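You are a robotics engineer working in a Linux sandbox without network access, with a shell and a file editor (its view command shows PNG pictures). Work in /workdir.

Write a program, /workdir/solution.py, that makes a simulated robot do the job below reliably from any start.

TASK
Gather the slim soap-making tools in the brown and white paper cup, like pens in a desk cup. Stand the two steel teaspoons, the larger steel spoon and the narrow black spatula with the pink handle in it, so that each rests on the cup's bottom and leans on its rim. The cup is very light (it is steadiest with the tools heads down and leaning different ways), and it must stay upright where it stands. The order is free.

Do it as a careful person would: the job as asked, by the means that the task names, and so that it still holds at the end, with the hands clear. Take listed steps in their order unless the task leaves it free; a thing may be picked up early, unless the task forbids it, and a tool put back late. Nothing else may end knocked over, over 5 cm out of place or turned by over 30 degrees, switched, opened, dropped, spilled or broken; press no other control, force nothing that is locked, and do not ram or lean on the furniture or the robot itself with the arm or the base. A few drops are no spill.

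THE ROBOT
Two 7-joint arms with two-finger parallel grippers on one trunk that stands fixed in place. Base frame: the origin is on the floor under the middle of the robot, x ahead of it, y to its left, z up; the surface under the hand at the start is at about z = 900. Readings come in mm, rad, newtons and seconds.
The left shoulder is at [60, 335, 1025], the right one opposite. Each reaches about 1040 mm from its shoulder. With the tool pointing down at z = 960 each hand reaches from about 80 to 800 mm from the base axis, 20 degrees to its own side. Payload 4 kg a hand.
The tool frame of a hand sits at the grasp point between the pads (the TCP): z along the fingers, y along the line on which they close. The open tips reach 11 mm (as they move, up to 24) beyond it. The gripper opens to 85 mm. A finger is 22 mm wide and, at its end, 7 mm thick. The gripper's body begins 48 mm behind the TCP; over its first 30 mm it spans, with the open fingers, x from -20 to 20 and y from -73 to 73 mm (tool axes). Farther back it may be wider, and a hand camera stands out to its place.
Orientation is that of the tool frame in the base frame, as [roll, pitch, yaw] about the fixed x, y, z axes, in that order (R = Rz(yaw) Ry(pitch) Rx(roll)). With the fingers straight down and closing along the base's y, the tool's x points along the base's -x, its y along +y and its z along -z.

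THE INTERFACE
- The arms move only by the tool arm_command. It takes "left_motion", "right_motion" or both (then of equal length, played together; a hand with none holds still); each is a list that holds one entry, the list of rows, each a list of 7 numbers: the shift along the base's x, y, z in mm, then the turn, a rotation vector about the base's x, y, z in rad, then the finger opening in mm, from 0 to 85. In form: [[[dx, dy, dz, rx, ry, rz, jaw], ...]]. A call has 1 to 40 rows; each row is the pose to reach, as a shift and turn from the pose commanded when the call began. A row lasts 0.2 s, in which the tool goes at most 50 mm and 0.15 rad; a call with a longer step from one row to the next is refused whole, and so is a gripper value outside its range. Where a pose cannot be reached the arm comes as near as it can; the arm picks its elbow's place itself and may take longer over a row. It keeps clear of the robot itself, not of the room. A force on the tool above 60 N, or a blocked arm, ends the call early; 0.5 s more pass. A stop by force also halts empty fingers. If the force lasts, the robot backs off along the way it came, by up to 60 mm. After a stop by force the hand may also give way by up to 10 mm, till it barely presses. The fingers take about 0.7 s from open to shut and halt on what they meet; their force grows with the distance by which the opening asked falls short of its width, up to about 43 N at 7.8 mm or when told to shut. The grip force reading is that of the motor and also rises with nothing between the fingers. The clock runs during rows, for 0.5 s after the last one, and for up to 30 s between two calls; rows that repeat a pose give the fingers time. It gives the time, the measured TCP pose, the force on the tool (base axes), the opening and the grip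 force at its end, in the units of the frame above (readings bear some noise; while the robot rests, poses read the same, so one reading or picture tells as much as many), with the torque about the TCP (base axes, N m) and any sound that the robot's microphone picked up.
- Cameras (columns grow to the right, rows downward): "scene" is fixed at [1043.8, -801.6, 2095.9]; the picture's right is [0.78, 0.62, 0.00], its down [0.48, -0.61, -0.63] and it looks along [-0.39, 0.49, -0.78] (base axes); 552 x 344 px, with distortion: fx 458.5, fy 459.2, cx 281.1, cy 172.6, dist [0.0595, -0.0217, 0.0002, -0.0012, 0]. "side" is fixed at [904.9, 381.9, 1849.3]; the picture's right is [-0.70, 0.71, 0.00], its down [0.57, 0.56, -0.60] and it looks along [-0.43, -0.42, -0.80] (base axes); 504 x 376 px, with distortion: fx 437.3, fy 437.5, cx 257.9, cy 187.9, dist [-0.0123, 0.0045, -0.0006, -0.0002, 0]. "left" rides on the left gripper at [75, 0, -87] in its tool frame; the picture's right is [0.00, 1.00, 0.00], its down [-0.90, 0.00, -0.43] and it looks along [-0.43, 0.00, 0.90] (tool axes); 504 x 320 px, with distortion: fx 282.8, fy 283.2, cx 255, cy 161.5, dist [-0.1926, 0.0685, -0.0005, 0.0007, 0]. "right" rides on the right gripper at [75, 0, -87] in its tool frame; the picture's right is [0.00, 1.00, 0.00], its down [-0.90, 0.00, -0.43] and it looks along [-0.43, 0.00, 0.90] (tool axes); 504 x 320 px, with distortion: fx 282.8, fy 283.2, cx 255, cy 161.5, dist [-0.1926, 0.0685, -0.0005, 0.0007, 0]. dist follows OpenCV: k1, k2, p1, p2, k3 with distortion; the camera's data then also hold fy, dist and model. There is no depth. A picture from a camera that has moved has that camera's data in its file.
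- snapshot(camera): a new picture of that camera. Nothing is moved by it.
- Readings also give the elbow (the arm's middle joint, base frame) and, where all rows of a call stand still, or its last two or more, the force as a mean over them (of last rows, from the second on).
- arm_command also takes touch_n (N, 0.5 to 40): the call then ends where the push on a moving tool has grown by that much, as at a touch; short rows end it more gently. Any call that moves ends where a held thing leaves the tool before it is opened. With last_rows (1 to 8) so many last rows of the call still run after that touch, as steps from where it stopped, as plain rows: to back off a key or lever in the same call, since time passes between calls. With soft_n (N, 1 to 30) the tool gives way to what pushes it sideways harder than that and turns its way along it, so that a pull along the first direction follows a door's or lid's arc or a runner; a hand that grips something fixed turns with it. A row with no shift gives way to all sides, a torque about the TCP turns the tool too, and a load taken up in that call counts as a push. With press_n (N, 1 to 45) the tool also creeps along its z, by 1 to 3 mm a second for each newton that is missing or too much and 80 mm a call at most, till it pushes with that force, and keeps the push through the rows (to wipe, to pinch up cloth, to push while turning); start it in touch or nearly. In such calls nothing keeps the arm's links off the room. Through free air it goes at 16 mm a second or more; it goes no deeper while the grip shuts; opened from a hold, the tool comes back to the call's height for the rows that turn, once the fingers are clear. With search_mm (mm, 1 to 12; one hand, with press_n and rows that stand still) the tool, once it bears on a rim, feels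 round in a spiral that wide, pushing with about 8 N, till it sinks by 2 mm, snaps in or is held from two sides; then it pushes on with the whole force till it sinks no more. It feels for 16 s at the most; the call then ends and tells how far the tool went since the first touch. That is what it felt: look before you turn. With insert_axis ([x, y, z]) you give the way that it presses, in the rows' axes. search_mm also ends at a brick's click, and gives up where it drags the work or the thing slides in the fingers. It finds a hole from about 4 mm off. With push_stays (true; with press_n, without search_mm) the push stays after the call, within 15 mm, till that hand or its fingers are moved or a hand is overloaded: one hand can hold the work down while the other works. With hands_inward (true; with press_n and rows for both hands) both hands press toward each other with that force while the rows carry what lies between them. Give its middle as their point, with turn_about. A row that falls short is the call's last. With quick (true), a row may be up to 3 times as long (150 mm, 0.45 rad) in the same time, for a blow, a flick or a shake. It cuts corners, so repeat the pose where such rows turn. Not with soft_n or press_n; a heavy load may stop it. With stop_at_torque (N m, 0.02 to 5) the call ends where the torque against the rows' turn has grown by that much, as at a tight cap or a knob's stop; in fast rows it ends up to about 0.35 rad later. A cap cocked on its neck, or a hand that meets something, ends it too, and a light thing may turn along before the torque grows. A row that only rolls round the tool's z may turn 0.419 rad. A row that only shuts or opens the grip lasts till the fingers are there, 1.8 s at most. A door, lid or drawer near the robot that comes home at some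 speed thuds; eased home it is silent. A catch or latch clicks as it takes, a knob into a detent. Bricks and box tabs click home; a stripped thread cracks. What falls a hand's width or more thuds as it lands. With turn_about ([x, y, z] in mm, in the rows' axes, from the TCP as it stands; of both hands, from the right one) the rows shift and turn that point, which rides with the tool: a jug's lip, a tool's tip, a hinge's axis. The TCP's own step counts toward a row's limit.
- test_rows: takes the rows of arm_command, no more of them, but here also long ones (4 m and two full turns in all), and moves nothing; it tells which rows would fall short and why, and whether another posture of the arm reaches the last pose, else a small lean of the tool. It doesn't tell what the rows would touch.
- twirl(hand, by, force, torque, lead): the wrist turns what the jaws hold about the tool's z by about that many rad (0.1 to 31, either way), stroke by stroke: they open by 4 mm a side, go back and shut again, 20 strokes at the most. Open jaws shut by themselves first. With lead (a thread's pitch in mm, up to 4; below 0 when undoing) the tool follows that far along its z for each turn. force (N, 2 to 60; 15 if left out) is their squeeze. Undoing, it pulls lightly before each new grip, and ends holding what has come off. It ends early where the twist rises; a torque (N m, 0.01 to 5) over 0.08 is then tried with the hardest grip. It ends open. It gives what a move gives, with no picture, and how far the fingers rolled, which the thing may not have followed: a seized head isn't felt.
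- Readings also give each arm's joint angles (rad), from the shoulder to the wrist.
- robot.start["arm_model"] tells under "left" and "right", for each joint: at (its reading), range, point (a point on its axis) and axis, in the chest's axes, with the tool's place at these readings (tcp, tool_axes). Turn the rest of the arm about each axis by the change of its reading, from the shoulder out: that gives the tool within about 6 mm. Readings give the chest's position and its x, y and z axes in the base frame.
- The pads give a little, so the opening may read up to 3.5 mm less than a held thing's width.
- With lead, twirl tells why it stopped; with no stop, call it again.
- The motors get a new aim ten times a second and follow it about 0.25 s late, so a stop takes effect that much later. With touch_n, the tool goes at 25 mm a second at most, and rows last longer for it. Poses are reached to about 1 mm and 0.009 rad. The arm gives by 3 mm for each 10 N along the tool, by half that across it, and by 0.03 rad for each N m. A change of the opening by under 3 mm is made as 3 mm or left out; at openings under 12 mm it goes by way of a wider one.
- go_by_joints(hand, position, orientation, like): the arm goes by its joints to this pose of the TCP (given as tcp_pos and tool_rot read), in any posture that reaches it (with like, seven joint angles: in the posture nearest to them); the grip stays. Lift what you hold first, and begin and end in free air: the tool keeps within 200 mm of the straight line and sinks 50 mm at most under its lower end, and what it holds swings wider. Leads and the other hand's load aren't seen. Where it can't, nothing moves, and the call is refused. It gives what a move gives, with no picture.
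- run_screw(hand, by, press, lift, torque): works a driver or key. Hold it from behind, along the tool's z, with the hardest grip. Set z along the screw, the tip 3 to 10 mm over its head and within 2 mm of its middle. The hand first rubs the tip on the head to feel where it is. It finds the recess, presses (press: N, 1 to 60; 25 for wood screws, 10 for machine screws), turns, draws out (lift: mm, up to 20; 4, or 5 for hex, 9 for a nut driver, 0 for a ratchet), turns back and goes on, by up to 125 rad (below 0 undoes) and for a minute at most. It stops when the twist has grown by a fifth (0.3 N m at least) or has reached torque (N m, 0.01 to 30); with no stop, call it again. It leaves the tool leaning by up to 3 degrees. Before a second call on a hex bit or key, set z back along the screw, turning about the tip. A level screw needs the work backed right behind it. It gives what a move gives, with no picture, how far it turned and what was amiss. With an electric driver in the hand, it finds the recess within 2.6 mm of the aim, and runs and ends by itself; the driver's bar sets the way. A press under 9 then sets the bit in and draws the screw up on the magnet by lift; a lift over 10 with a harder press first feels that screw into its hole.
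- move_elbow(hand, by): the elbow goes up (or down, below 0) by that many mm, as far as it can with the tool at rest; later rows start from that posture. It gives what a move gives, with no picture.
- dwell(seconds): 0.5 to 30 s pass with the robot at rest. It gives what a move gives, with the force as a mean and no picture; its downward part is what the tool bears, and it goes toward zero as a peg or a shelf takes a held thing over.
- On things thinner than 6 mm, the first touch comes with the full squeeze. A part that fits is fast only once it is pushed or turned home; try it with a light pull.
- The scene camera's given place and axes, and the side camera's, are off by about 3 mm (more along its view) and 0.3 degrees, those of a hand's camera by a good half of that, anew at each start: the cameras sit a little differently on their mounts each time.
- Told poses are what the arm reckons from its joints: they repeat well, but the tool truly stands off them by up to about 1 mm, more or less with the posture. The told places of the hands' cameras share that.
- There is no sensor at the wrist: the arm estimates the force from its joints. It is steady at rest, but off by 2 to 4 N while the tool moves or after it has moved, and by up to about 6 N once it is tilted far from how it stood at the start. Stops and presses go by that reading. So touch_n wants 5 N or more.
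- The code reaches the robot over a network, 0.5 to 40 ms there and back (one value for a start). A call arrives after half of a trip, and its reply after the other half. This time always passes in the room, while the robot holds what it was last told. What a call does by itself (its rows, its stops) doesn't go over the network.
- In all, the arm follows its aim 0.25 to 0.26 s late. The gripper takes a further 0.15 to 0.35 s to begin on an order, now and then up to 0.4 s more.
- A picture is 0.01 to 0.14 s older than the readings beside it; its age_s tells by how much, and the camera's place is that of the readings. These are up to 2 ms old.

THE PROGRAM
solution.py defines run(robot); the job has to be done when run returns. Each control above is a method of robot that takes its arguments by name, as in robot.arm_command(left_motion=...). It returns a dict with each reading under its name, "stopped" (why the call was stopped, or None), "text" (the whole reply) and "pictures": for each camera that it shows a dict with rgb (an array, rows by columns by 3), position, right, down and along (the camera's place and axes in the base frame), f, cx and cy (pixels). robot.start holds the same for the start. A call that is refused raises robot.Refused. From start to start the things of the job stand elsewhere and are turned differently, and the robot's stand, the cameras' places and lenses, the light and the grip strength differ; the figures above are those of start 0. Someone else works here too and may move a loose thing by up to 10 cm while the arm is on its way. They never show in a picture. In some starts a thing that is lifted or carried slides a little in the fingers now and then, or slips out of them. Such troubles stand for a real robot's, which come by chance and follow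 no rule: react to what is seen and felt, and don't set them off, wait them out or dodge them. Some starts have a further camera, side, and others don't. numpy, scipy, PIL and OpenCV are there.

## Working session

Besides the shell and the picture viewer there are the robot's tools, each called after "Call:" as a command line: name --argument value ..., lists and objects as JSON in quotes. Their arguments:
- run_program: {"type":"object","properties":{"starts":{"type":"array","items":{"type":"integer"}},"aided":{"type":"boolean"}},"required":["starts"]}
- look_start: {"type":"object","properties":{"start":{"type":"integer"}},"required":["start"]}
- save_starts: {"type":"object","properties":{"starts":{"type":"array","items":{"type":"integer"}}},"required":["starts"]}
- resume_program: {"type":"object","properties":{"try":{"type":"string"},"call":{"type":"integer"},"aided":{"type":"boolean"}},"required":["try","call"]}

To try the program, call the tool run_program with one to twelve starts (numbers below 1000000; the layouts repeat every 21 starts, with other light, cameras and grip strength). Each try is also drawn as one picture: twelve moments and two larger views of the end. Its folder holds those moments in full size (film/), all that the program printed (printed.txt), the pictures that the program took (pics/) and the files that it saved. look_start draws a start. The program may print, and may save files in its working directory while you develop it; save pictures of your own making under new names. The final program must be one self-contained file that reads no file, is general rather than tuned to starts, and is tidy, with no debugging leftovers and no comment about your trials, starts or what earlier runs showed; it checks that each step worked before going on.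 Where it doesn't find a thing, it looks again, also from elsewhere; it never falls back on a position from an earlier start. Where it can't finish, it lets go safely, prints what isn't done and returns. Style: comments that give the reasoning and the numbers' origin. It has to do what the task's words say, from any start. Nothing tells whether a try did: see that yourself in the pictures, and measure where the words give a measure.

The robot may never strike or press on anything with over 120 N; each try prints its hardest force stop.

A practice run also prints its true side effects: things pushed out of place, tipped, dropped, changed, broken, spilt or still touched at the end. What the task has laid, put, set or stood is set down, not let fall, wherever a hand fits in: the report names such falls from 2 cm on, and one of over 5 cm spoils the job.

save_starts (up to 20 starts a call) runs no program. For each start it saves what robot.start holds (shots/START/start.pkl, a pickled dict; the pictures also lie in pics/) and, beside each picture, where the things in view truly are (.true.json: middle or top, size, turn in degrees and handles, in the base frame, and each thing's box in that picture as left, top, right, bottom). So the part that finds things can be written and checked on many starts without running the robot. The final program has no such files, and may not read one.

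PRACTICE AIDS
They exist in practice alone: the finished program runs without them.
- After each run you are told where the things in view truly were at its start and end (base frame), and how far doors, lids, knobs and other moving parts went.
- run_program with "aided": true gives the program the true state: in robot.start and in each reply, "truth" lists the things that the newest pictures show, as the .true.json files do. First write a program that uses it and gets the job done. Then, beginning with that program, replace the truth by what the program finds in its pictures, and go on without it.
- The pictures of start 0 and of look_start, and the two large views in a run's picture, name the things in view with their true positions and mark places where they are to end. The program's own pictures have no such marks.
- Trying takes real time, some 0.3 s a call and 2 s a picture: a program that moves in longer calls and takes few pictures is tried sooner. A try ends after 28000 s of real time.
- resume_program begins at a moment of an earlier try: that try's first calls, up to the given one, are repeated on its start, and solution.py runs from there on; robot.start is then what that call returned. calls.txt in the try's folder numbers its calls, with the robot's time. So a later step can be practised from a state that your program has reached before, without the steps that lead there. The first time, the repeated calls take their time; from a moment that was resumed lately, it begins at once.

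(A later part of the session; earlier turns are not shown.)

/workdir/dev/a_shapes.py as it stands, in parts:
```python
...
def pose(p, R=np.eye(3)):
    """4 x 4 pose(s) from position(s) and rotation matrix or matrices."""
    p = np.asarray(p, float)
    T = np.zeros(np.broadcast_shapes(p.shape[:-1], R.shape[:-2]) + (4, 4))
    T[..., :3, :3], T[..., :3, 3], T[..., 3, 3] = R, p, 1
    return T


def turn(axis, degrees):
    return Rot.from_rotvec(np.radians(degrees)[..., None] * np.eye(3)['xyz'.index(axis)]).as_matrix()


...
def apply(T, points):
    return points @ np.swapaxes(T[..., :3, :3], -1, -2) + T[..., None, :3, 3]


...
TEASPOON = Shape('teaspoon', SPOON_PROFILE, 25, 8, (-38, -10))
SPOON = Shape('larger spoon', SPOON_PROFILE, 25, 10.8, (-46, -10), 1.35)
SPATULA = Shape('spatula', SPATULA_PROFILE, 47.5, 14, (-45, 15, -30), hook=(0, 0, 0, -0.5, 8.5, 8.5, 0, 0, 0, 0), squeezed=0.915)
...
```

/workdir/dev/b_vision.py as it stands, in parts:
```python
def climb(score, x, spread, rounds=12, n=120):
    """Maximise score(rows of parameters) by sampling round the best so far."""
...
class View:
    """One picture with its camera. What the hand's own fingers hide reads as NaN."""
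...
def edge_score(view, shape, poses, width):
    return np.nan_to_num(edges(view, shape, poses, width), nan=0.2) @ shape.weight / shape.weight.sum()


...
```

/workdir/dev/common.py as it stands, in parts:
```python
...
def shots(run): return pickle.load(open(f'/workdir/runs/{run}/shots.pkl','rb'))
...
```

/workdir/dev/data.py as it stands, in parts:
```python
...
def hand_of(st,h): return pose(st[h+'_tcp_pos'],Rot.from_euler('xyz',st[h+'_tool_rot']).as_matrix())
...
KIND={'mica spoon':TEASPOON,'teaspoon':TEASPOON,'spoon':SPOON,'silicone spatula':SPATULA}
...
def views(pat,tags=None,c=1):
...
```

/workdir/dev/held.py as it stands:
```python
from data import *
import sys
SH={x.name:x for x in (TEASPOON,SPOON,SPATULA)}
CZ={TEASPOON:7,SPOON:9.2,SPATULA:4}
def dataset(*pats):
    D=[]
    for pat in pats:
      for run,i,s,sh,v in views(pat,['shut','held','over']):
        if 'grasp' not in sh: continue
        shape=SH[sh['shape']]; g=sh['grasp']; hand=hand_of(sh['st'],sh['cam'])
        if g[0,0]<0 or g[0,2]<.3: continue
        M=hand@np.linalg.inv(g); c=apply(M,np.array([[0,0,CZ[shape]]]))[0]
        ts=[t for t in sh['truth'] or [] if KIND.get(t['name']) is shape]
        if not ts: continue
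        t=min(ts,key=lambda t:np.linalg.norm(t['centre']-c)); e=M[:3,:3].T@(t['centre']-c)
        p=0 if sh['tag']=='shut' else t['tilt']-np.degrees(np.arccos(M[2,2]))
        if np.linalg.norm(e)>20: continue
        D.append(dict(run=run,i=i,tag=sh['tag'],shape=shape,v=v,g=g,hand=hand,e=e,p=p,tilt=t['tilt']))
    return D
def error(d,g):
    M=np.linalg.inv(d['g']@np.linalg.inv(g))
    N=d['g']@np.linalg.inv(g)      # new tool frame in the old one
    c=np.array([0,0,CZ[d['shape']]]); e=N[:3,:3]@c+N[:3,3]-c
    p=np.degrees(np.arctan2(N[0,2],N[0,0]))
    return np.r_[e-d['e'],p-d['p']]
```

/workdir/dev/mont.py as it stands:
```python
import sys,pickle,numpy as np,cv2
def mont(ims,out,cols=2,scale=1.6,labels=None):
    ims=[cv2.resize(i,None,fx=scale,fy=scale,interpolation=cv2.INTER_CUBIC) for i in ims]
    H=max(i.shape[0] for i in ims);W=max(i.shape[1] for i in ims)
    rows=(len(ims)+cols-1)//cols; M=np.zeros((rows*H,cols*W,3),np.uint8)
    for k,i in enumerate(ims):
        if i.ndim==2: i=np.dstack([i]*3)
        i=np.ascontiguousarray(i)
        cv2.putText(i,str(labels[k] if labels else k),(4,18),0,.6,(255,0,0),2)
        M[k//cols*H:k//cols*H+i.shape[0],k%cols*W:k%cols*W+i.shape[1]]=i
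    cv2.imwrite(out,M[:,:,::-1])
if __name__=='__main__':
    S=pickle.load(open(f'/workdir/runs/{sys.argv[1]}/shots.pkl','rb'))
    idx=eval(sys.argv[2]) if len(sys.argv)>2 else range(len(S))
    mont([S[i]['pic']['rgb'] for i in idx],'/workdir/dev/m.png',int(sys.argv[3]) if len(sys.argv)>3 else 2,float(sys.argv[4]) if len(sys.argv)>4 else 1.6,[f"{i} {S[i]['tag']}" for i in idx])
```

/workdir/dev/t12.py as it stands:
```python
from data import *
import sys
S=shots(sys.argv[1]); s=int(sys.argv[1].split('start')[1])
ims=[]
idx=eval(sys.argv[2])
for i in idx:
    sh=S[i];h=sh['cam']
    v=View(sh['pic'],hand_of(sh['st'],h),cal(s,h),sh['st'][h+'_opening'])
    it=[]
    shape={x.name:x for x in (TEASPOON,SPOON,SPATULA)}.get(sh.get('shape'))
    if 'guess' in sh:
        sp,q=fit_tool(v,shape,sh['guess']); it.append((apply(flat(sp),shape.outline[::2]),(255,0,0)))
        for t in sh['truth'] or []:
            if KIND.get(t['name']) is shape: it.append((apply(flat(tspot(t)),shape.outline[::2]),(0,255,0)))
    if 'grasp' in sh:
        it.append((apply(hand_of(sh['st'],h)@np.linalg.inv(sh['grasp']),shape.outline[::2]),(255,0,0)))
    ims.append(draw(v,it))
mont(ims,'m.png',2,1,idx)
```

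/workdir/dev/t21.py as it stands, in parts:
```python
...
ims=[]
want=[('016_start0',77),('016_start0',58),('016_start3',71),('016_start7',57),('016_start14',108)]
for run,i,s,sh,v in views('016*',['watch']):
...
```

View /workdir/dev/m.png

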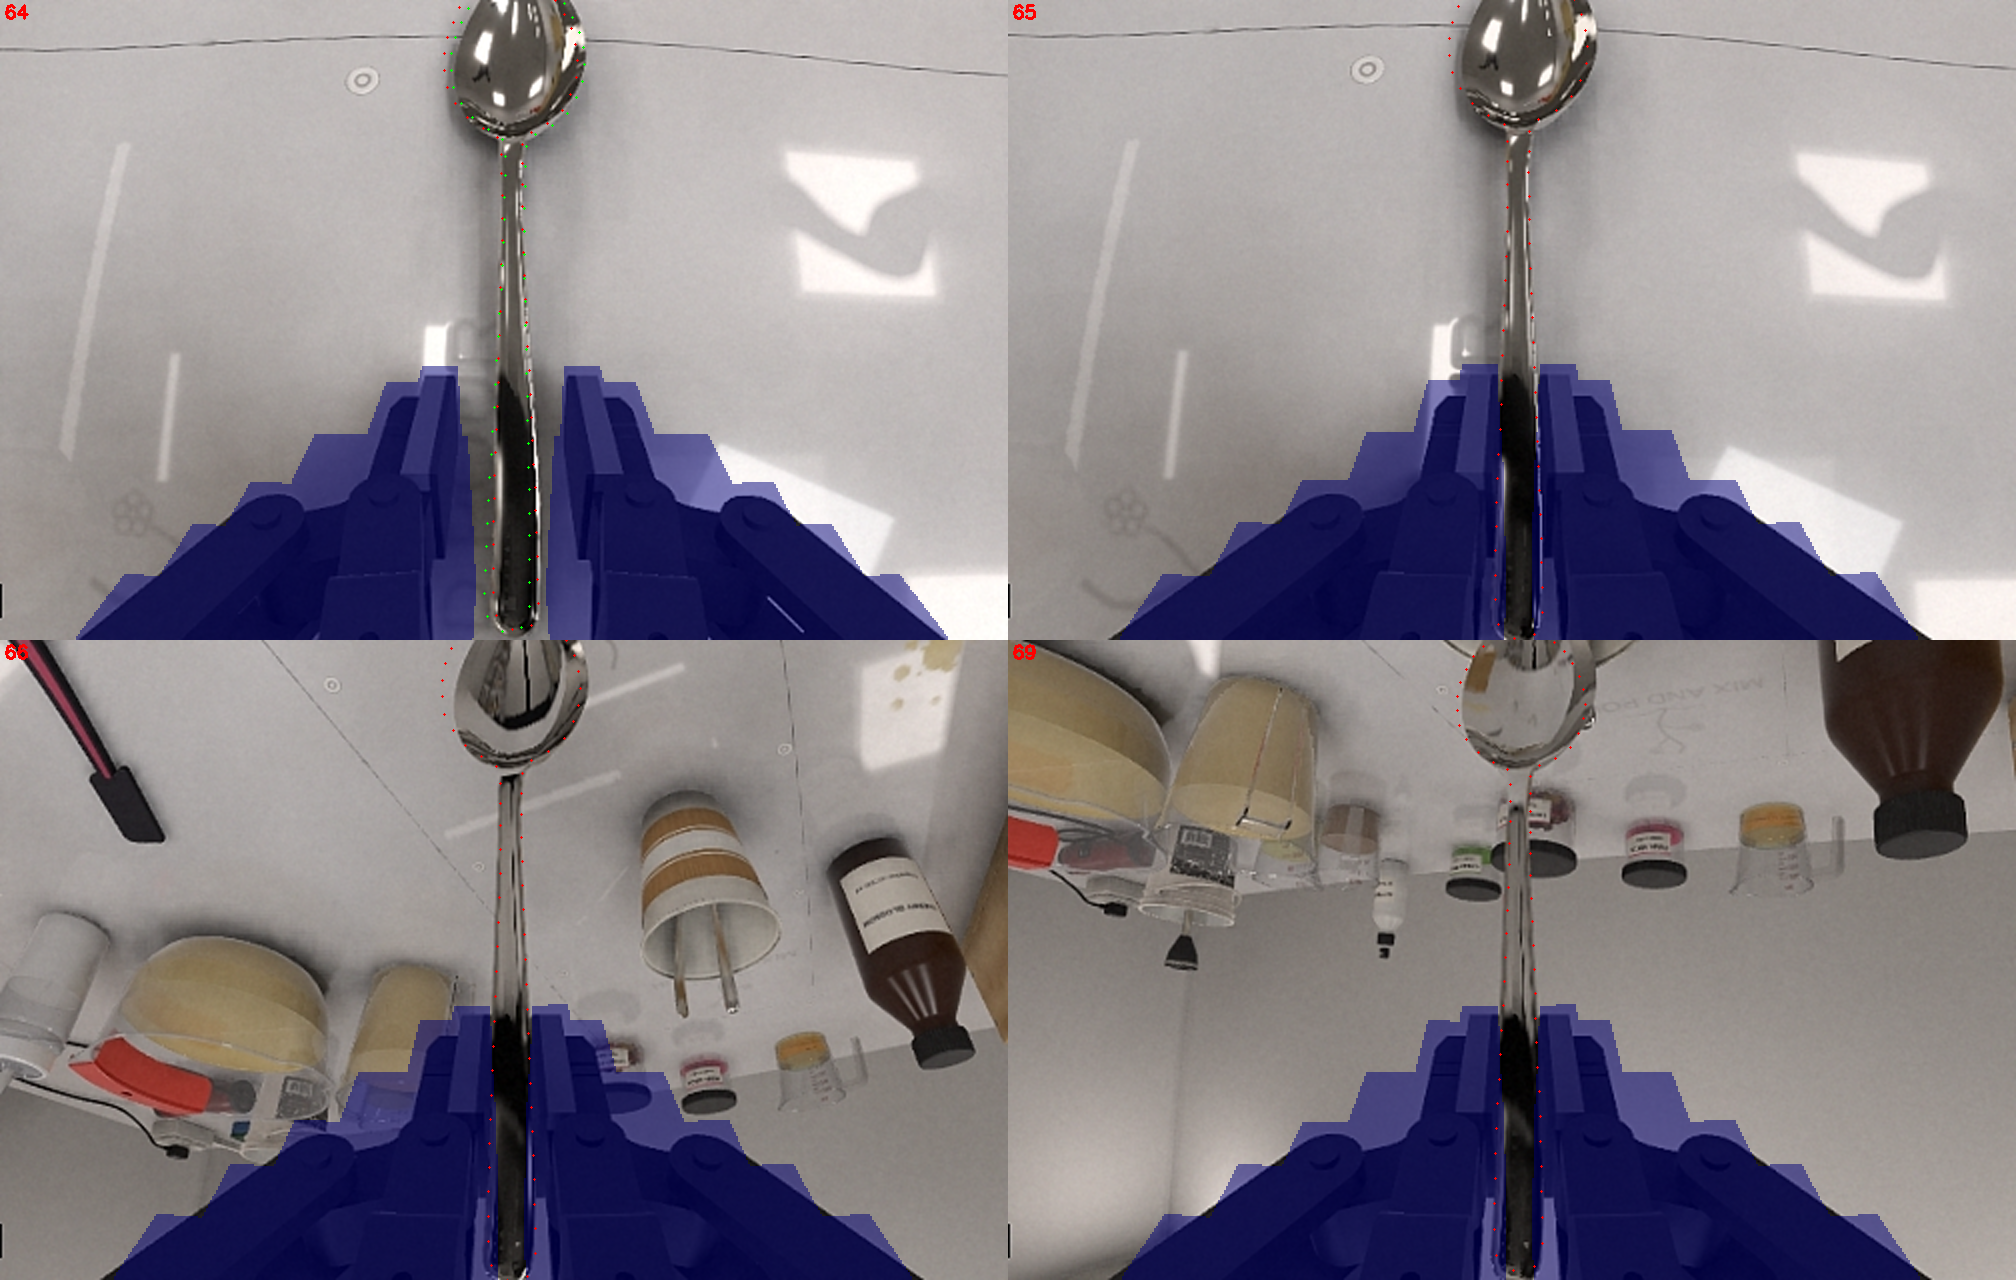

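```bash
cd /workdir/dev && cat > t27.py <<'E'
from held import *
D=[d for d in dataset('013*','016*') if d['tag']!='shut' and d['shape'] is not SPATULA and abs(d['p'])<30 and not(d['run']=='016_start3' and d['i']==40)]; print(len(D))
for d in D: d['u']=View(d['v'].lens); d['u'].pos=d['v'].pos
def fit(view, shape, hand, grasp, usual, prior, n):
    pivot = pose([apply(grasp, np.array([[-11, 0, 24]]))[0, 0], 0, 3])
    def grasps(x):
        return pivot @ pose(x[:, :3] * [1, 1, 0], turn('y', x[:, 2]) @ turn('z', x[:, 3])@ turn('x', x[:, 4])) @ np.linalg.inv(pivot) @ grasp
    def score(x):
        poses = hand @ np.linalg.inv(grasps(x)) @ np.diag([1, shape.squeezed, 1, 1])
        return edge_score(view, shape, poses, width) - prior * np.linalg.norm(x / usual, axis=1)
    x = np.zeros(5)
    for width, share in ((3, 1.3), (1.8, 0.6), (1, 0.3)):
        x, _ = climb(score, x, usual * share, 10,n)
    return grasps(x[None])[0],x
for usual,prior,n in (([3,.6,3,.6,1e-3],.01,120),([3,.6,3,.6,8],.01,160),([3,.6,3,.6,12],.01,160),([3,.6,3,.4,12],.02,160)):
  print(usual,prior)
  for shape in (TEASPOON,SPOON):
    E=[]
    for d in D:
        if d['shape'] is shape:
            g,x=fit(d['u'],shape,d['hand'],d['g'],np.array(usual),prior,n); e=error(d,g); E.append(e)
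            if (np.abs(e)>[3,2,3,2.5]).any(): print('     ',d['run'],d['i'],d['tag'],'before',-d['e'],round(-d['p'],1),'after',e,'roll',round(x[4]))
    print('  ',shape.name,len(E),np.mean(E,0),np.std(E,0),np.abs(E).max(0))
E
python t27.py
```

```text
40
[3, 0.6, 3, 0.6, 0.001] 0.01
      013_start14 20 over before [ 0.44  0.38 -1.22] -0.7 after [-1.08  0.23  0.   -2.63] roll 0
      016_start14 58 over before [ 1.99 -0.19 -1.25] 1.1 after [ 1.11 -0.29 -2.18  2.53] roll 0
   teaspoon 28 [-0.48 -0.   -0.17 -0.62] [0.86 0.57 0.68 0.89] [2.09 1.09 2.18 2.63]
      016_start3 66 held before [-0.19  0.9   0.92] -1.9 after [ 4.15  0.55 -4.96  4.79] roll 0
      016_start3 69 over before [ 4.21  1.16 -4.33] 6.3 after [ 5.25  1.02 -5.82  7.98] roll 0
   larger spoon 12 [-0.08 -0.15 -0.31  0.9 ] [2.25 0.54 2.39 2.61] [5.25 1.02 5.82 7.98]
[3, 0.6, 3, 0.6, 8] 0.01
      013_start14 20 over before [ 0.44  0.38 -1.22] -0.7 after [-1.07  0.24 -0.   -2.62] roll 1
   teaspoon 28 [-0.56  0.03  0.01 -0.86] [0.66 0.56 0.54 0.67] [1.86 1.38 1.07 2.62]
      013_start0 150 held before [ 0.39 -0.59  0.53] -0.1 after [ 4.9  -1.66 -5.15  6.26] roll 9
      013_start7 46 held before [ 0.87 -0.25  0.47] -0.0 after [ 3.2  -0.21 -3.11  4.1 ] roll -6
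      016_start3 66 held before [-0.19  0.9   0.92] -1.9 after [ 2.31  0.26 -3.1   2.88] roll 3
      016_start3 69 over before [ 4.21  1.16 -4.33] 6.3 after [ 5.24  1.25 -5.73  7.89] roll -3
   larger spoon 12 [ 0.63 -0.15 -0.98  1.71] [2.53 0.66 2.57 2.9 ] [5.24 1.66 5.73 7.89]
[3, 0.6, 3, 0.6, 12] 0.01
      013_start14 20 over before [ 0.44  0.38 -1.22] -0.7 after [-1.08  0.24 -0.   -2.63] roll 1
   teaspoon 28 [-0.57  0.05  0.01 -0.86] [0.66 0.51 0.55 0.66] [1.86 1.08 1.21 2.63]
      013_start0 150 held before [ 0.39 -0.59  0.53] -0.1 after [ 4.9  -1.66 -5.16  6.27] roll 9
      013_start7 46 held before [ 0.87 -0.25  0.47] -0.0 after [ 3.2  -0.2  -3.11  4.1 ] roll -6
      016_start3 66 held before [-0.19  0.9   0.92] -1.9 after [ 2.95  0.41 -3.74  3.55] roll 2
      016_start3 69 over before [ 4.21  1.16 -4.33] 6.3 after [ 5.23  1.25 -5.72  7.88] roll -3
   larger spoon 12 [ 0.49 -0.17 -0.83  1.49] [2.67 0.68 2.7  3.02] [5.23 1.66 5.72 7.88]
[3, 0.6, 3, 0.4, 12] 0.02
      013_start14 20 over before [ 0.44  0.38 -1.22] -0.7 after [-1.04  0.24 -0.04 -2.57] roll 0
   teaspoon 28 [-0.52  0.01 -0.07 -0.75] [0.7  0.5  0.56 0.82] [1.85 1.08 1.16 2.57]
      016_start3 66 held before [-0.19  0.9   0.92] -1.9 after [ 3.02  0.35 -3.78  3.59] roll 2
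      016_start3 69 over before [ 4.21  1.16 -4.33] 6.3 after [ 5.12  1.11 -5.55  7.67] roll -2
   larger spoon 12 [ 0.03 -0.13 -0.41  1.05] [2.   0.52 2.07 2.35] [5.12 1.11 5.55 7.67]
```

```bash
cd /workdir && grep -A32 " 208.1 fill" runs/016_start7/log.txt | cut -c1-250; grep -A12 "shut right open 14" runs/016_start7/log.txt | cut -c1-250;  cd dev; python - <<'E'
from data import *
S=shots('016_start7')
print([(i,s['tag']) for i,s in enumerate(S) if i>46])
idx=[i for i,s in enumerate(S) if i>46 and s['tag'] in('stand','held')]
mont([S[i]['pic']['rgb'] for i in idx],'m.png',2,2,idx)
E
```

```text
 208.1 fill larger spoon 0.17 left 38 else 0.0 0.11 #46
 224.2   watch [522.1 -40.3  40.1] q 0.7 err [0.1 0.7 0.1] #47
 225.0   watch [522.7 -40.   40. ] q 0.7 err [ 0.7  1.  -0. ] #48
 226.7   watch [522.2 -40.7  40. ] q 0.66 err [0.2 0.3 0. ] #49
 227.5   watch [521.9 -40.7  39.9] q 0.67 err [-0.1  0.3 -0.1] #50
 230.4 STOP arm_command stopped in row 11 (left hand): the force on the tool changed by as much as was asked; the 
 230.4 touch -0.88 True #50
 232.4 shut left open 10.9 true-est(tool axes) [-0.3 -0.   0.3] tilt -0.07 T 0 q [ 1.2  0.8  0.3  1.2  0.5  1.3 -1.9] #51
 234.3 entry 2.44 [ 0.6  0.6 -0.   0.7  0.3  1.6  2.3] 0 [ 618.4   49.9 1164. ] #51
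 248.1 pre left open 10.9 true-est(tool axes) [-4.4  0.6 -3.4] tilt 4.01 T 64 q [ 0.6  0.6 -0.   0.7  0.3  1.6  2.3] #52
 248.1 held left open 10.9 true-est(tool axes) [ 2.1  0.6 -1.3] tilt 1.18 T 64 q [ 0.6  0.6 -0.   0.7  0.3  1.6  2.3] #52
 248.1 cup [749.2 -25.8] 0.96 err [-0.8  0.2] #52
 250.7 fixed 0.42 [-1.3 -3.4] 0.41 [ 2.  -4.2] #54
 250.7 pre left open 10.9 true-est(tool axes) [ 1.5  0.6 -2. ] tilt 0.89 T 101 q [1.  0.7 0.2 0.8 0.8 1.2 1.9] #55
 250.7 over left open 10.9 true-est(tool axes) [ 1.7  0.6 -2.2] tilt 1.25 T 101 q [1.  0.7 0.2 0.8 0.8 1.2 1.9] #55
 259.2 down -0.31 left open 10.9 true-est(tool axes) [ 2.4  0.6 -1.8] tilt 0.66 T 101 q [1.  0.8 0.3 1.1 0.9 0.9 1.6] 
           cup [750.0, -26.0] tilt 0 | mica r28 az-19 z68 foot-3 t78 | teas r29 az31 z68 foot-3 t80 | spoo r26 az-157 z94 foot-1 t101 #55
 265.2 cup [749.  -25.5] 0.97 err [-1.   0.5] #56
 265.2 after 0.24 
           cup [750.0, -26.0] tilt 0 | mica r27 az-17 z68 foot-3 t78 | teas r29 az31 z68 foot-3 t80 | spoo r34 az-159 z92 foot-2 t106 #56
 265.2 fill spatula 0.27 right 35 else 0.0 0.24 #56
 285.7   watch [ 415.1 -417.7   52.1] q 0.58 err [1.1 2.3 0.1] #57
 286.6   watch [ 414.6 -418.9   52.1] q 0.57 err [0.6 1.1 0.1] #58
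 288.3   watch [ 411.4 -422.8   52.1] q 0.5 err [-2.6 -2.8  0.1] #59
 289.2   watch [ 411.3 -422.7   52.1] q 0.48 err [-2.7 -2.7  0.1] #60
 292.5 STOP arm_command stopped in row 13 (right hand): the force on the tool changed by as much as was asked; the
 292.5 touch -0.97 True #60
 294.5 shut right open 14.3 true-est(tool axes) [ 4.8 -0.4  0.2] tilt -0.31 T 0 q [ 0.3  0.4 -0.9  2.1  0.9  1.3 -2.6] #61
 296.4 entry 3.87 [-1.1  0.5 -0.   1.  -0.7  1.3 -1.9] 0 [ 495.3  126.  1170.4] #61
 302.1 pre right open 13.9 true-est(tool axes) [-4.3 -0.3 -3.1] tilt 3.82 T 81 q [-1.1  0.5  0.   1.  -0.7  1.3 -1.9] #62
 302.1 held right open 13.9 true-est(tool axes) [ 1.2 -0.4  0.8] tilt -1.64 T 81 q [-1.1  0.5  0.   1.  -0.7  1.3 -1.9] #62
 302.1 cup [749.8 -26.9] 1.0 err [-0.2 -0.9] #62
 304.9 fixed 0.41 [-1.9 -2.3] 0.45 [ 1.3 -3.2] #64
 294.5 shut right open 14.3 true-est(tool axes) [ 4.8 -0.4  0.2] tilt -0.31 T 0 q [ 0.3  0.4 -0.9  2.1  0.9  1.3 -2.6] #61
 296.4 entry 3.87 [-1.1  0.5 -0.   1.  -0.7  1.3 -1.9] 0 [ 495.3  126.  1170.4] #61
 302.1 pre right open 13.9 true-est(tool axes) [-4.3 -0.3 -3.1] tilt 3.82 T 81 q [-1.1  0.5  0.   1.  -0.7  1.3 -1.9] #62
 302.1 held right open 13.9 true-est(tool axes) [ 1.2 -0.4  0.8] tilt -1.64 T 81 q [-1.1  0.5  0.   1.  -0.7  1.3 -1.9] #62
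 302.1 cup [749.8 -26.9] 1.0 err [-0.2 -0.9] #62
 304.9 fixed 0.41 [-1.9 -2.3] 0.45 [ 1.3 -3.2] #64
 304.9 pre right open 13.9 true-est(tool axes) [ 0.5 -0.2  0.7] tilt -1.85 T 98 q [-0.9  0.7 -0.1  1.  -1.   1.1 -2.1] #65
 304.9 over right open 13.9 true-est(tool axes) [ 0.8 -0.1  1. ] tilt -2.25 T 98 q [-0.9  0.7 -0.1  1.  -1.   1.1 -2.1] #65
 312.5 down -0.26 right open 13.9 true-est(tool axes) [ 0.6 -0.3  0.5] tilt -1.63 T 88 q [-0.8  0.8 -0.1  1.  -0.8  1.1 -2.2] 
           cup [744.0, -26.0] tilt 0 | mica r27 az-10 z68 foot-3 t78 | teas r30 az30 z68 foot-3 t80 | spoo r27 az-86 z85 foot-9 t72 | sili r31 az79 z116 foot-1 t88 #65
 318.2 cup [745.  -25.6] 1.0 err [1.  0.4] #66
 318.2 after 0.3 
           cup [744.0, -26.0] tilt 0 | mica r27 az-10 z68 foot-3 t78 | teas r30 az30 z68 foot-3 t80 | spoo r24 az-60 z83 foot-9 t66 | sili r35 az74 z114 foot-2 t83 #66
[(47, 'watch'), (48, 'watch'), (49, 'watch'), (50, 'watch'), (51, 'shut'), (52, 'held'), (53, 'cup_has_moved'), (54, 'cup_has_moved'), (55, 'over'), (56, 'stand'), (57, 'watch'), (58, 'watch'), (59, 'watch'), (60, 'watch'), (61, 'shut'), (62, 'held'), (63, 'cup_has_moved'), (64, 'cup_has_moved'), (65, 'over'), (66, 'stand'), (67, 'finish'), (68, 'finish')]
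```

View /workdir/dev/m.png

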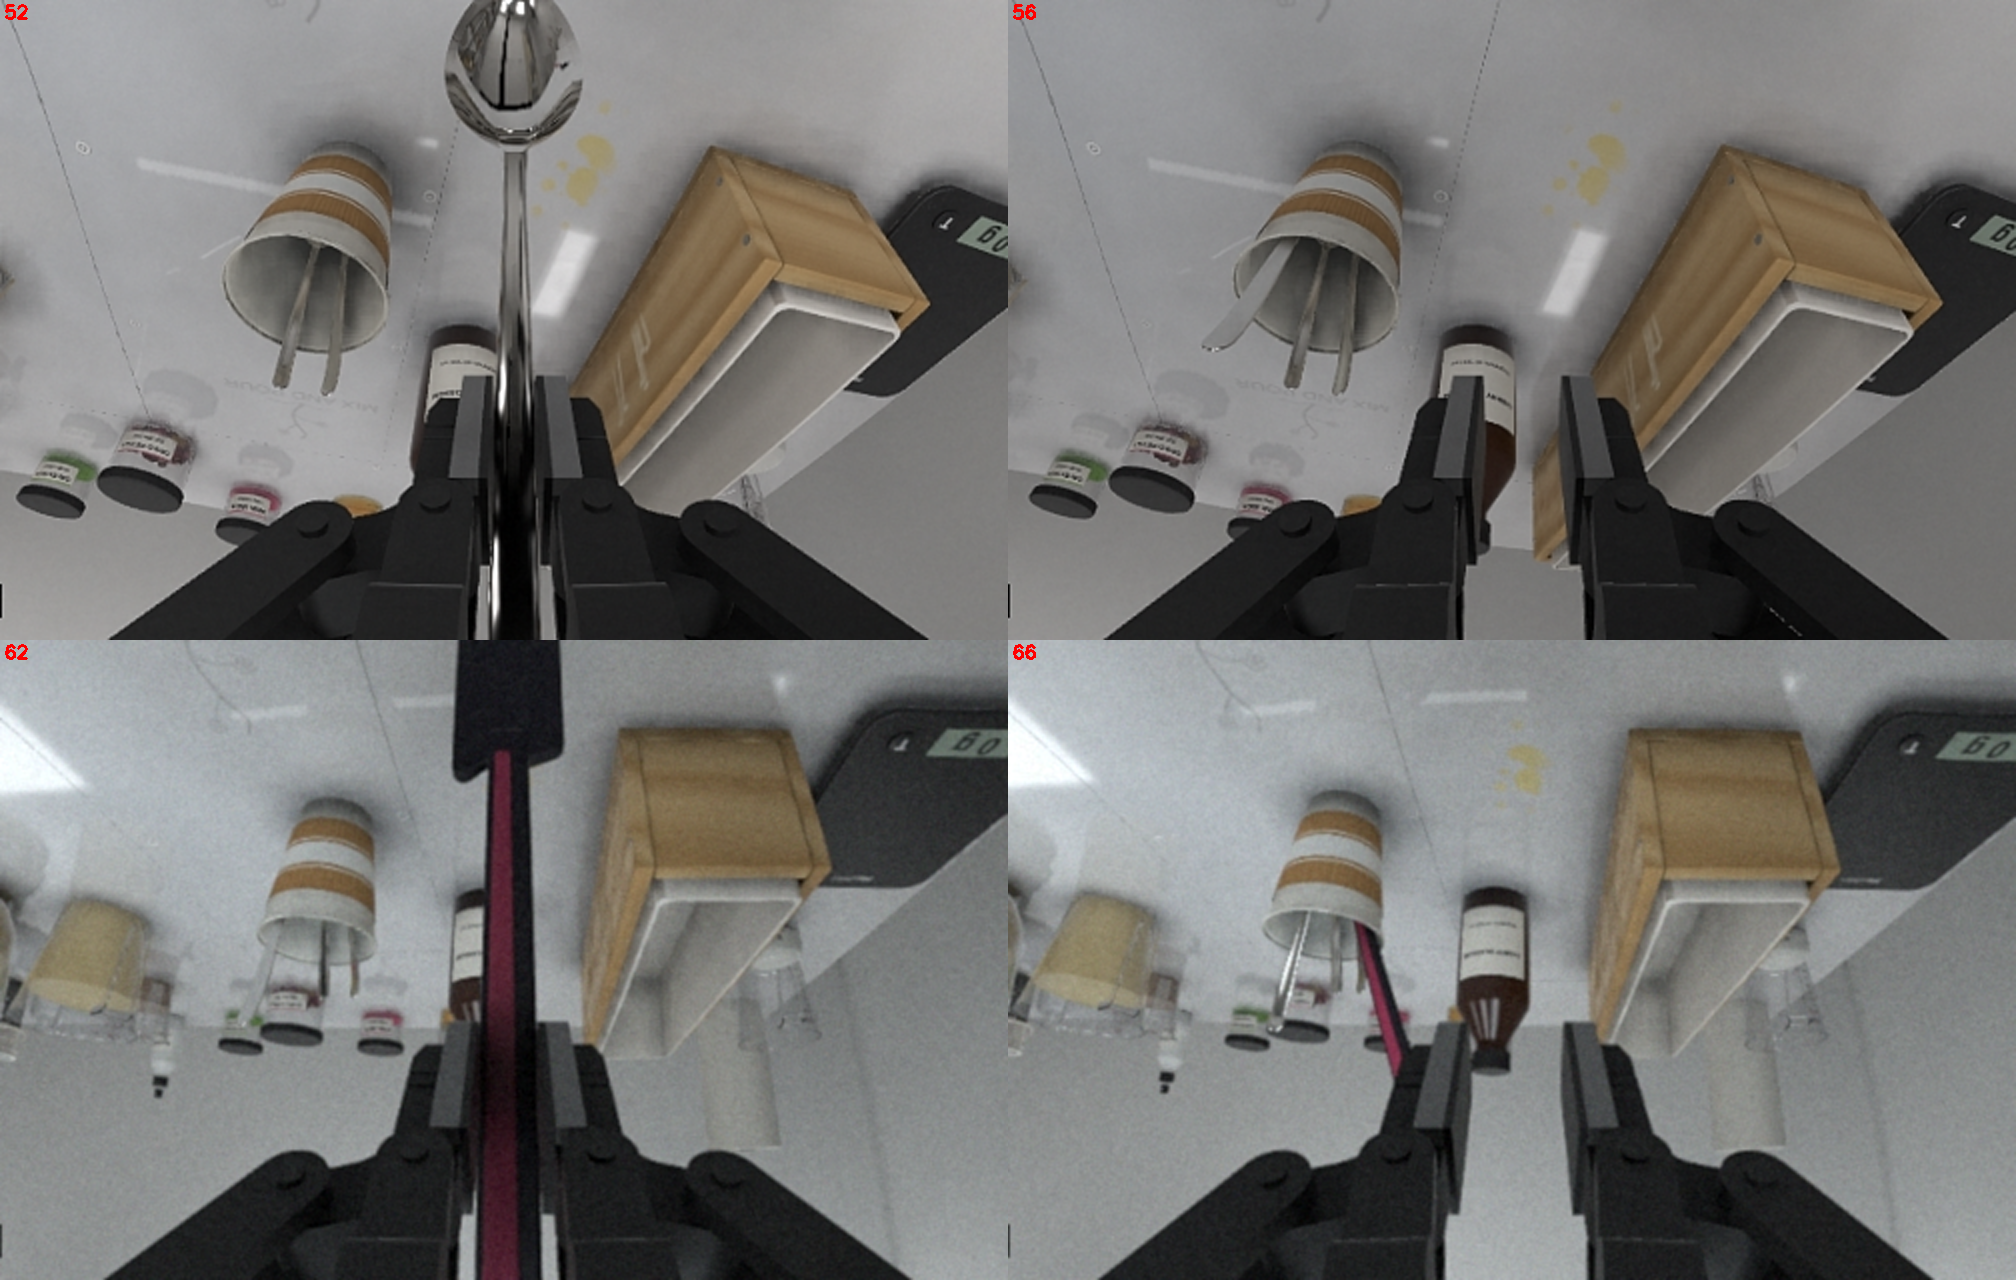

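```bash
cd /workdir/dev && cat > held.py <<'E'
from data import *
import sys
SH={x.name:x for x in (TEASPOON,SPOON,SPATULA)}
CZ={TEASPOON:7,SPOON:9.2,SPATULA:4}
def dataset(*pats):
    D=[]
    for pat in pats:
      for run,i,s,sh,v in views(pat,['shut','held','over']):
        if 'grasp' not in sh: continue
        shape=SH[sh['shape']]; hand=hand_of(sh['st'],sh['cam'])
        if sh['tag']=='shut': g=sh['grasp']
        if g[0,0]<0 or g[0,2]<.3: continue
        M=hand@np.linalg.inv(g); c=apply(M,np.array([[0,0,CZ[shape]]]))[0]
        ts=[t for t in sh['truth'] or [] if KIND.get(t['name']) is shape]
        if not ts: continue
        t=min(ts,key=lambda t:np.linalg.norm(t['centre']-c)); e=M[:3,:3].T@(t['centre']-c)
        if sh['tag']=='shut': roll=t['tilt']; e0=e
        p=0 if sh['tag']=='shut' else t['tilt']-np.degrees(np.arccos(M[2,2]))
        if np.linalg.norm(e)>20 or roll>90: continue
        u=View(v.lens); u.pos=v.pos
        D.append(dict(run=run,i=i,tag=sh['tag'],shape=shape,v=v,u=u,g=g,hand=hand,e=e,p=p,tilt=t['tilt'],roll=roll,e0=e0))
    return D
def error(d,g):
    N=d['g']@np.linalg.inv(g)      # new tool frame in the old one
    c=np.array([0,0,CZ[d['shape']]]); e=N[:3,:3]@c+N[:3,3]-c
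    p=np.degrees(np.arctan2(N[0,2],N[0,0]))
    return np.r_[e-d['e'],p-d['p']]
E
cat > t27.py <<'E'
from held import *
D=[d for d in dataset('013*','014*','015*','016*') if d['tag']!='shut']; print(len(D))
for d in D:
    if abs(d['p'])>2.5: print(d['run'],d['i'],d['shape'].name,'slide',d['e']-d['e0'],round(d['p'],1),'roll',d['roll'])
def fit(view, shape, hand, grasp, k, sv, prior):
    pivot = pose([apply(grasp, np.array([[-11, 0, 24]]))[0, 0], 0, 3])
    def grasps(x):
        return pivot @ pose(x[:, :3] * [1, 1, 0], turn('y', x[:, 2]) @ turn('z', x[:, 3])) @ np.linalg.inv(pivot) @ grasp
    M=np.array([[1/sv,0,k/sv,0],[0,1/.8,0,0],[0,0,1/6,0],[0,0,0,1/.8]])
    def score(x):
        poses = hand @ np.linalg.inv(grasps(x)) @ np.diag([1, shape.squeezed, 1, 1])
        return edge_score(view, shape, poses, width) - prior * ((x@M.T)**2).sum(1)
    x = np.zeros(4)
    for width, share in ((3, 1.3), (1.8, 0.6), (1, 0.3)):
        x, _ = climb(score, x, np.array([3,.6,3,.6]) * share, 10)
    return grasps(x[None])[0],x
for a in ((1,3,.003),(1,3,.01),(1,2,.01)):
  print(a)
  for shape in SH.values():
    E=[]
    for d in D:
        if d['shape'] is shape:
            g,x=fit(d['u'],shape,d['hand'],d['g'],*a); e=error(d,g); E.append(e)
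            if (np.abs(e)>[3,2,3,2.7]).any(): print('     ',d['run'],d['i'],d['tag'],'before',-d['e'],round(-d['p'],1),'after',e)
    print('  ',shape.name,len(E),np.mean(E,0),np.std(E,0),np.abs(E).max(0))
E
python t27.py
```

```text
52
013_start14 51 spatula slide [-7.72 -0.42 -5.67] 5.6 roll 0
013_start14 52 spatula slide [-10.49  -0.44  -5.18] 5.2 roll 0
013_start3 92 spatula slide [-4.19 -0.86 -3.97] 4.1 roll 0
013_start3 93 spatula slide [-4.37 -0.71 -4.15] 3.4 roll 0
013_start7 20 teaspoon slide [-3.38 -0.69 -2.3 ] 4.1 roll 0
013_start7 21 teaspoon slide [-3.42 -0.61 -2.63] 3.6 roll 0
013_start7 54 spatula slide [-2.32  0.01 -3.35] 4.7 roll 0
013_start7 55 spatula slide [-2.28  0.51 -4.41] 4.4 roll 0
016_start14 55 teaspoon slide [-0.56 -0.24 -0.74] 2.9 roll 18
016_start14 115 spatula slide [-3.62 -1.22 -4.55] 4.1 roll 0
016_start14 118 spatula slide [-4.01 -0.56 -4.36] 3.8 roll 0
016_start3 20 teaspoon slide [-1.32 -1.45 -2.53] 4.1 roll 0
016_start3 23 teaspoon slide [-0.54 -1.29 -1.62] 4.6 roll 0
016_start7 52 larger spoon slide [-4.05  0.63 -3.68] 4.0 roll 0
016_start7 55 larger spoon slide [-4.66  0.57 -4.3 ] 3.7 roll 0
016_start7 62 spatula slide [-9.03  0.11 -3.35] 3.8 roll 0
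016_start7 65 spatula slide [-9.69  0.29 -3.38] 3.3 roll 0
(1, 3, 0.003)
      016_start14 58 over before [ 1.46 -0.5  -0.23] -0.5 after [ 1.54 -1.01 -2.47  2.9 ]
   teaspoon 28 [-0.47  0.03 -0.16 -0.63] [0.88 0.61 0.72 0.9 ] [2.07 1.11 2.47 2.9 ]
      016_start3 66 held before [-0.19  0.9   0.92] -1.9 after [ 2.99  0.42 -3.73  3.51]
      016_start3 69 over before [-0.22  1.44  0.73] -0.0 after [ 2.68  0.97 -3.77  5.25]
   larger spoon 12 [-0.3  -0.17 -0.12  0.68] [1.54 0.51 1.76 1.81] [2.99 0.97 3.77 5.25]
   spatula 12 [-0.59  0.21  0.16  0.56] [1.01 0.32 1.18 0.96] [2.31 0.75 1.93 1.94]
(1, 3, 0.01)
   teaspoon 28 [-0.49  0.03 -0.11 -0.7 ] [0.82 0.58 0.59 0.62] [2.16 1.11 1.11 2.49]
      016_start3 69 over before [-0.22  1.44  0.73] -0.0 after [ 1.69  0.93 -2.76  4.14]
   larger spoon 12 [-0.48 -0.16  0.24  0.28] [0.83 0.53 1.06 1.38] [1.69 0.93 2.76 4.14]
      013_start7 54 held before [-1.63  0.65  3.22] -4.7 after [-3.38  0.46  1.26 -2.1 ]
      013_start7 55 over before [-1.67  0.15  4.29] -4.4 after [-3.7   0.16  2.35 -1.86]
   spatula 12 [-1.2   0.2   0.69 -0.08] [1.25 0.32 1.29 1.24] [3.7  0.77 2.35 2.1 ]
(1, 2, 0.01)
   teaspoon 28 [-0.43  0.01 -0.18 -0.58] [0.79 0.58 0.58 0.6 ] [2.2  1.07 1.08 2.08]
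   larger spoon 12 [-0.51 -0.16  0.31  0.2 ] [0.41 0.56 0.63 0.86] [1.2  1.13 1.66 1.93]
      013_start7 54 held before [-1.63  0.65  3.22] -4.7 after [-3.52  0.46  1.39 -2.27]
      013_start7 55 over before [-1.67  0.15  4.29] -4.4 after [-3.81  0.16  2.43 -1.96]
   spatula 12 [-1.5   0.2   0.93 -0.38] [1.15 0.33 1.09 1.25] [3.81 0.76 2.46 2.27]
```

```bash
cd /workdir && grep -B7 -A1 "missed" runs/016_start7/log.txt runs/016_start14/log.txt | cut -c1-170 | sed 's/runs.016_//' ; cd dev; python - <<'E'
from data import *
for r,idx in (('016_start7',(24,25)),('016_start14',(37,38,44))):
    S=shots(r)
    for i in idx: print(r,i,S[i]['st'][S[i]['cam']+'_tcp_pos'],[(t['name'],t['centre'],t['yaw'],t['tilt']) for t in S[i]['truth'] if t['name'] in('teaspoon','mica spoon')])
E
python t12.py 016_start7 "[24,25]"; cp m.png m2.png; python t12.py 016_start14 "[37,44]"; python -c "
import cv2,numpy as np
cv2.imwrite('m.png',np.vstack([cv2.imread('m2.png'),cv2.imread('m.png')]))"
```

```text
start7/log.txt- 113.4   watch [530.4 150.1 -30.4] q 0.67 err [0.4 0.1 0.6] #20
start7/log.txt- 114.2   watch [530.7 149.8 -30.4] q 0.67 err [ 0.7 -0.2  0.6] #21
start7/log.txt- 115.0   watch [530.6 149.9 -30.6] q 0.68 err [ 0.6 -0.1  0.4] #22
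start7/log.txt- 116.7   watch [530.5 149.6 -30.6] q 0.71 err [ 0.5 -0.4  0.4] #23
start7/log.txt- 117.5   watch [530.4 149.9 -30.5] q 0.71 err [ 0.4 -0.1  0.5] #24
start7/log.txt- 120.1 STOP arm_command stopped in row 10 (right hand): the force on the tool changed by as much as was asked; the
start7/log.txt- 120.1 touch 2.12 True #24
start7/log.txt: 122.5 missed 0.0 #24
start7/log.txt- 122.5 setback the fingers did not close on the handle of the teaspoon #24
--
start14/log.txt- 164.6   watch [460.1 234.7 105.7] q 0.55 err [ 1.1 -0.3 -0.3] #33
start14/log.txt- 165.5   watch [460.  235.1 105.6] q 0.54 err [ 1.   0.1 -0.4] #34
start14/log.txt- 166.4   watch [460.1 234.9 105.6] q 0.54 err [ 1.1 -0.1 -0.4] #35
start14/log.txt- 168.1   watch [459.6 234.5 105.3] q 0.53 err [ 0.6 -0.5 -0.7] #36
start14/log.txt- 169.0   watch [459.5 234.5 105.3] q 0.53 err [ 0.5 -0.5 -0.7] #37
start14/log.txt- 172.1 STOP arm_command stopped in row 12 (right hand): the force on the tool changed by as much as was asked; the
start14/log.txt- 172.1 touch -1.29 True #37
start14/log.txt: 174.2 missed 2.7 #37
start14/log.txt- 174.2 setback the fingers did not close on the handle of the teaspoon #37
--
start14/log.txt- 186.6   watch [447.7 229.2 121. ] q 0.58 err [ 0.7 -0.8 -1. ] #40
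start14/log.txt- 187.4   watch [447.7 229.2 120.9] q 0.57 err [ 0.7 -0.8 -1.1] #41
start14/log.txt- 189.2   watch [447.7 229.  121.5] q 0.55 err [ 0.7 -1.  -0.5] #42
start14/log.txt- 190.0   watch [447.2 229.9 120.9] q 0.57 err [ 0.2 -0.1 -1.1] #43
start14/log.txt- 190.9   watch [447.9 228.7 121. ] q 0.55 err [ 0.9 -1.3 -1. ] #44
start14/log.txt- 193.9 STOP arm_command stopped in row 11 (right hand): the force on the tool changed by as much as was asked; the
start14/log.txt- 193.9 touch -1.09 True #44
start14/log.txt: 196.3 missed 2.7 #44
start14/log.txt- 196.3 setback the fingers did not close on the handle of the teaspoon #44
016_start7 24 [495.0, 170.9, 932.5] [('mica spoon', [433.0, 134.0, 907.0], -159.0, 13), ('teaspoon', [530.0, 150.0, 907.0], -31.0, 3)]
016_start7 25 [494.2, 170.6, 970.9] [('mica spoon', [436.0, 138.0, 907.0], -159.0, 0), ('teaspoon', [536.0, 160.0, 907.0], -36.0, 0)]
016_start14 37 [470.4, 197.7, 932.6] [('mica spoon', [820.0, 127.0, 974.0], -180.0, 81), ('teaspoon', [459.0, 235.0, 907.0], 106.0, 18)]
016_start14 38 [469.5, 196.8, 972.0] [('mica spoon', [820.0, 127.0, 974.0], -180.0, 81), ('teaspoon', [447.0, 230.0, 907.0], 122.0, 18)]
016_start14 44 [467.6, 196.1, 932.4] [('mica spoon', [820.0, 127.0, 974.0], -180.0, 81), ('teaspoon', [447.0, 230.0, 907.0], 122.0, 18)]
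```

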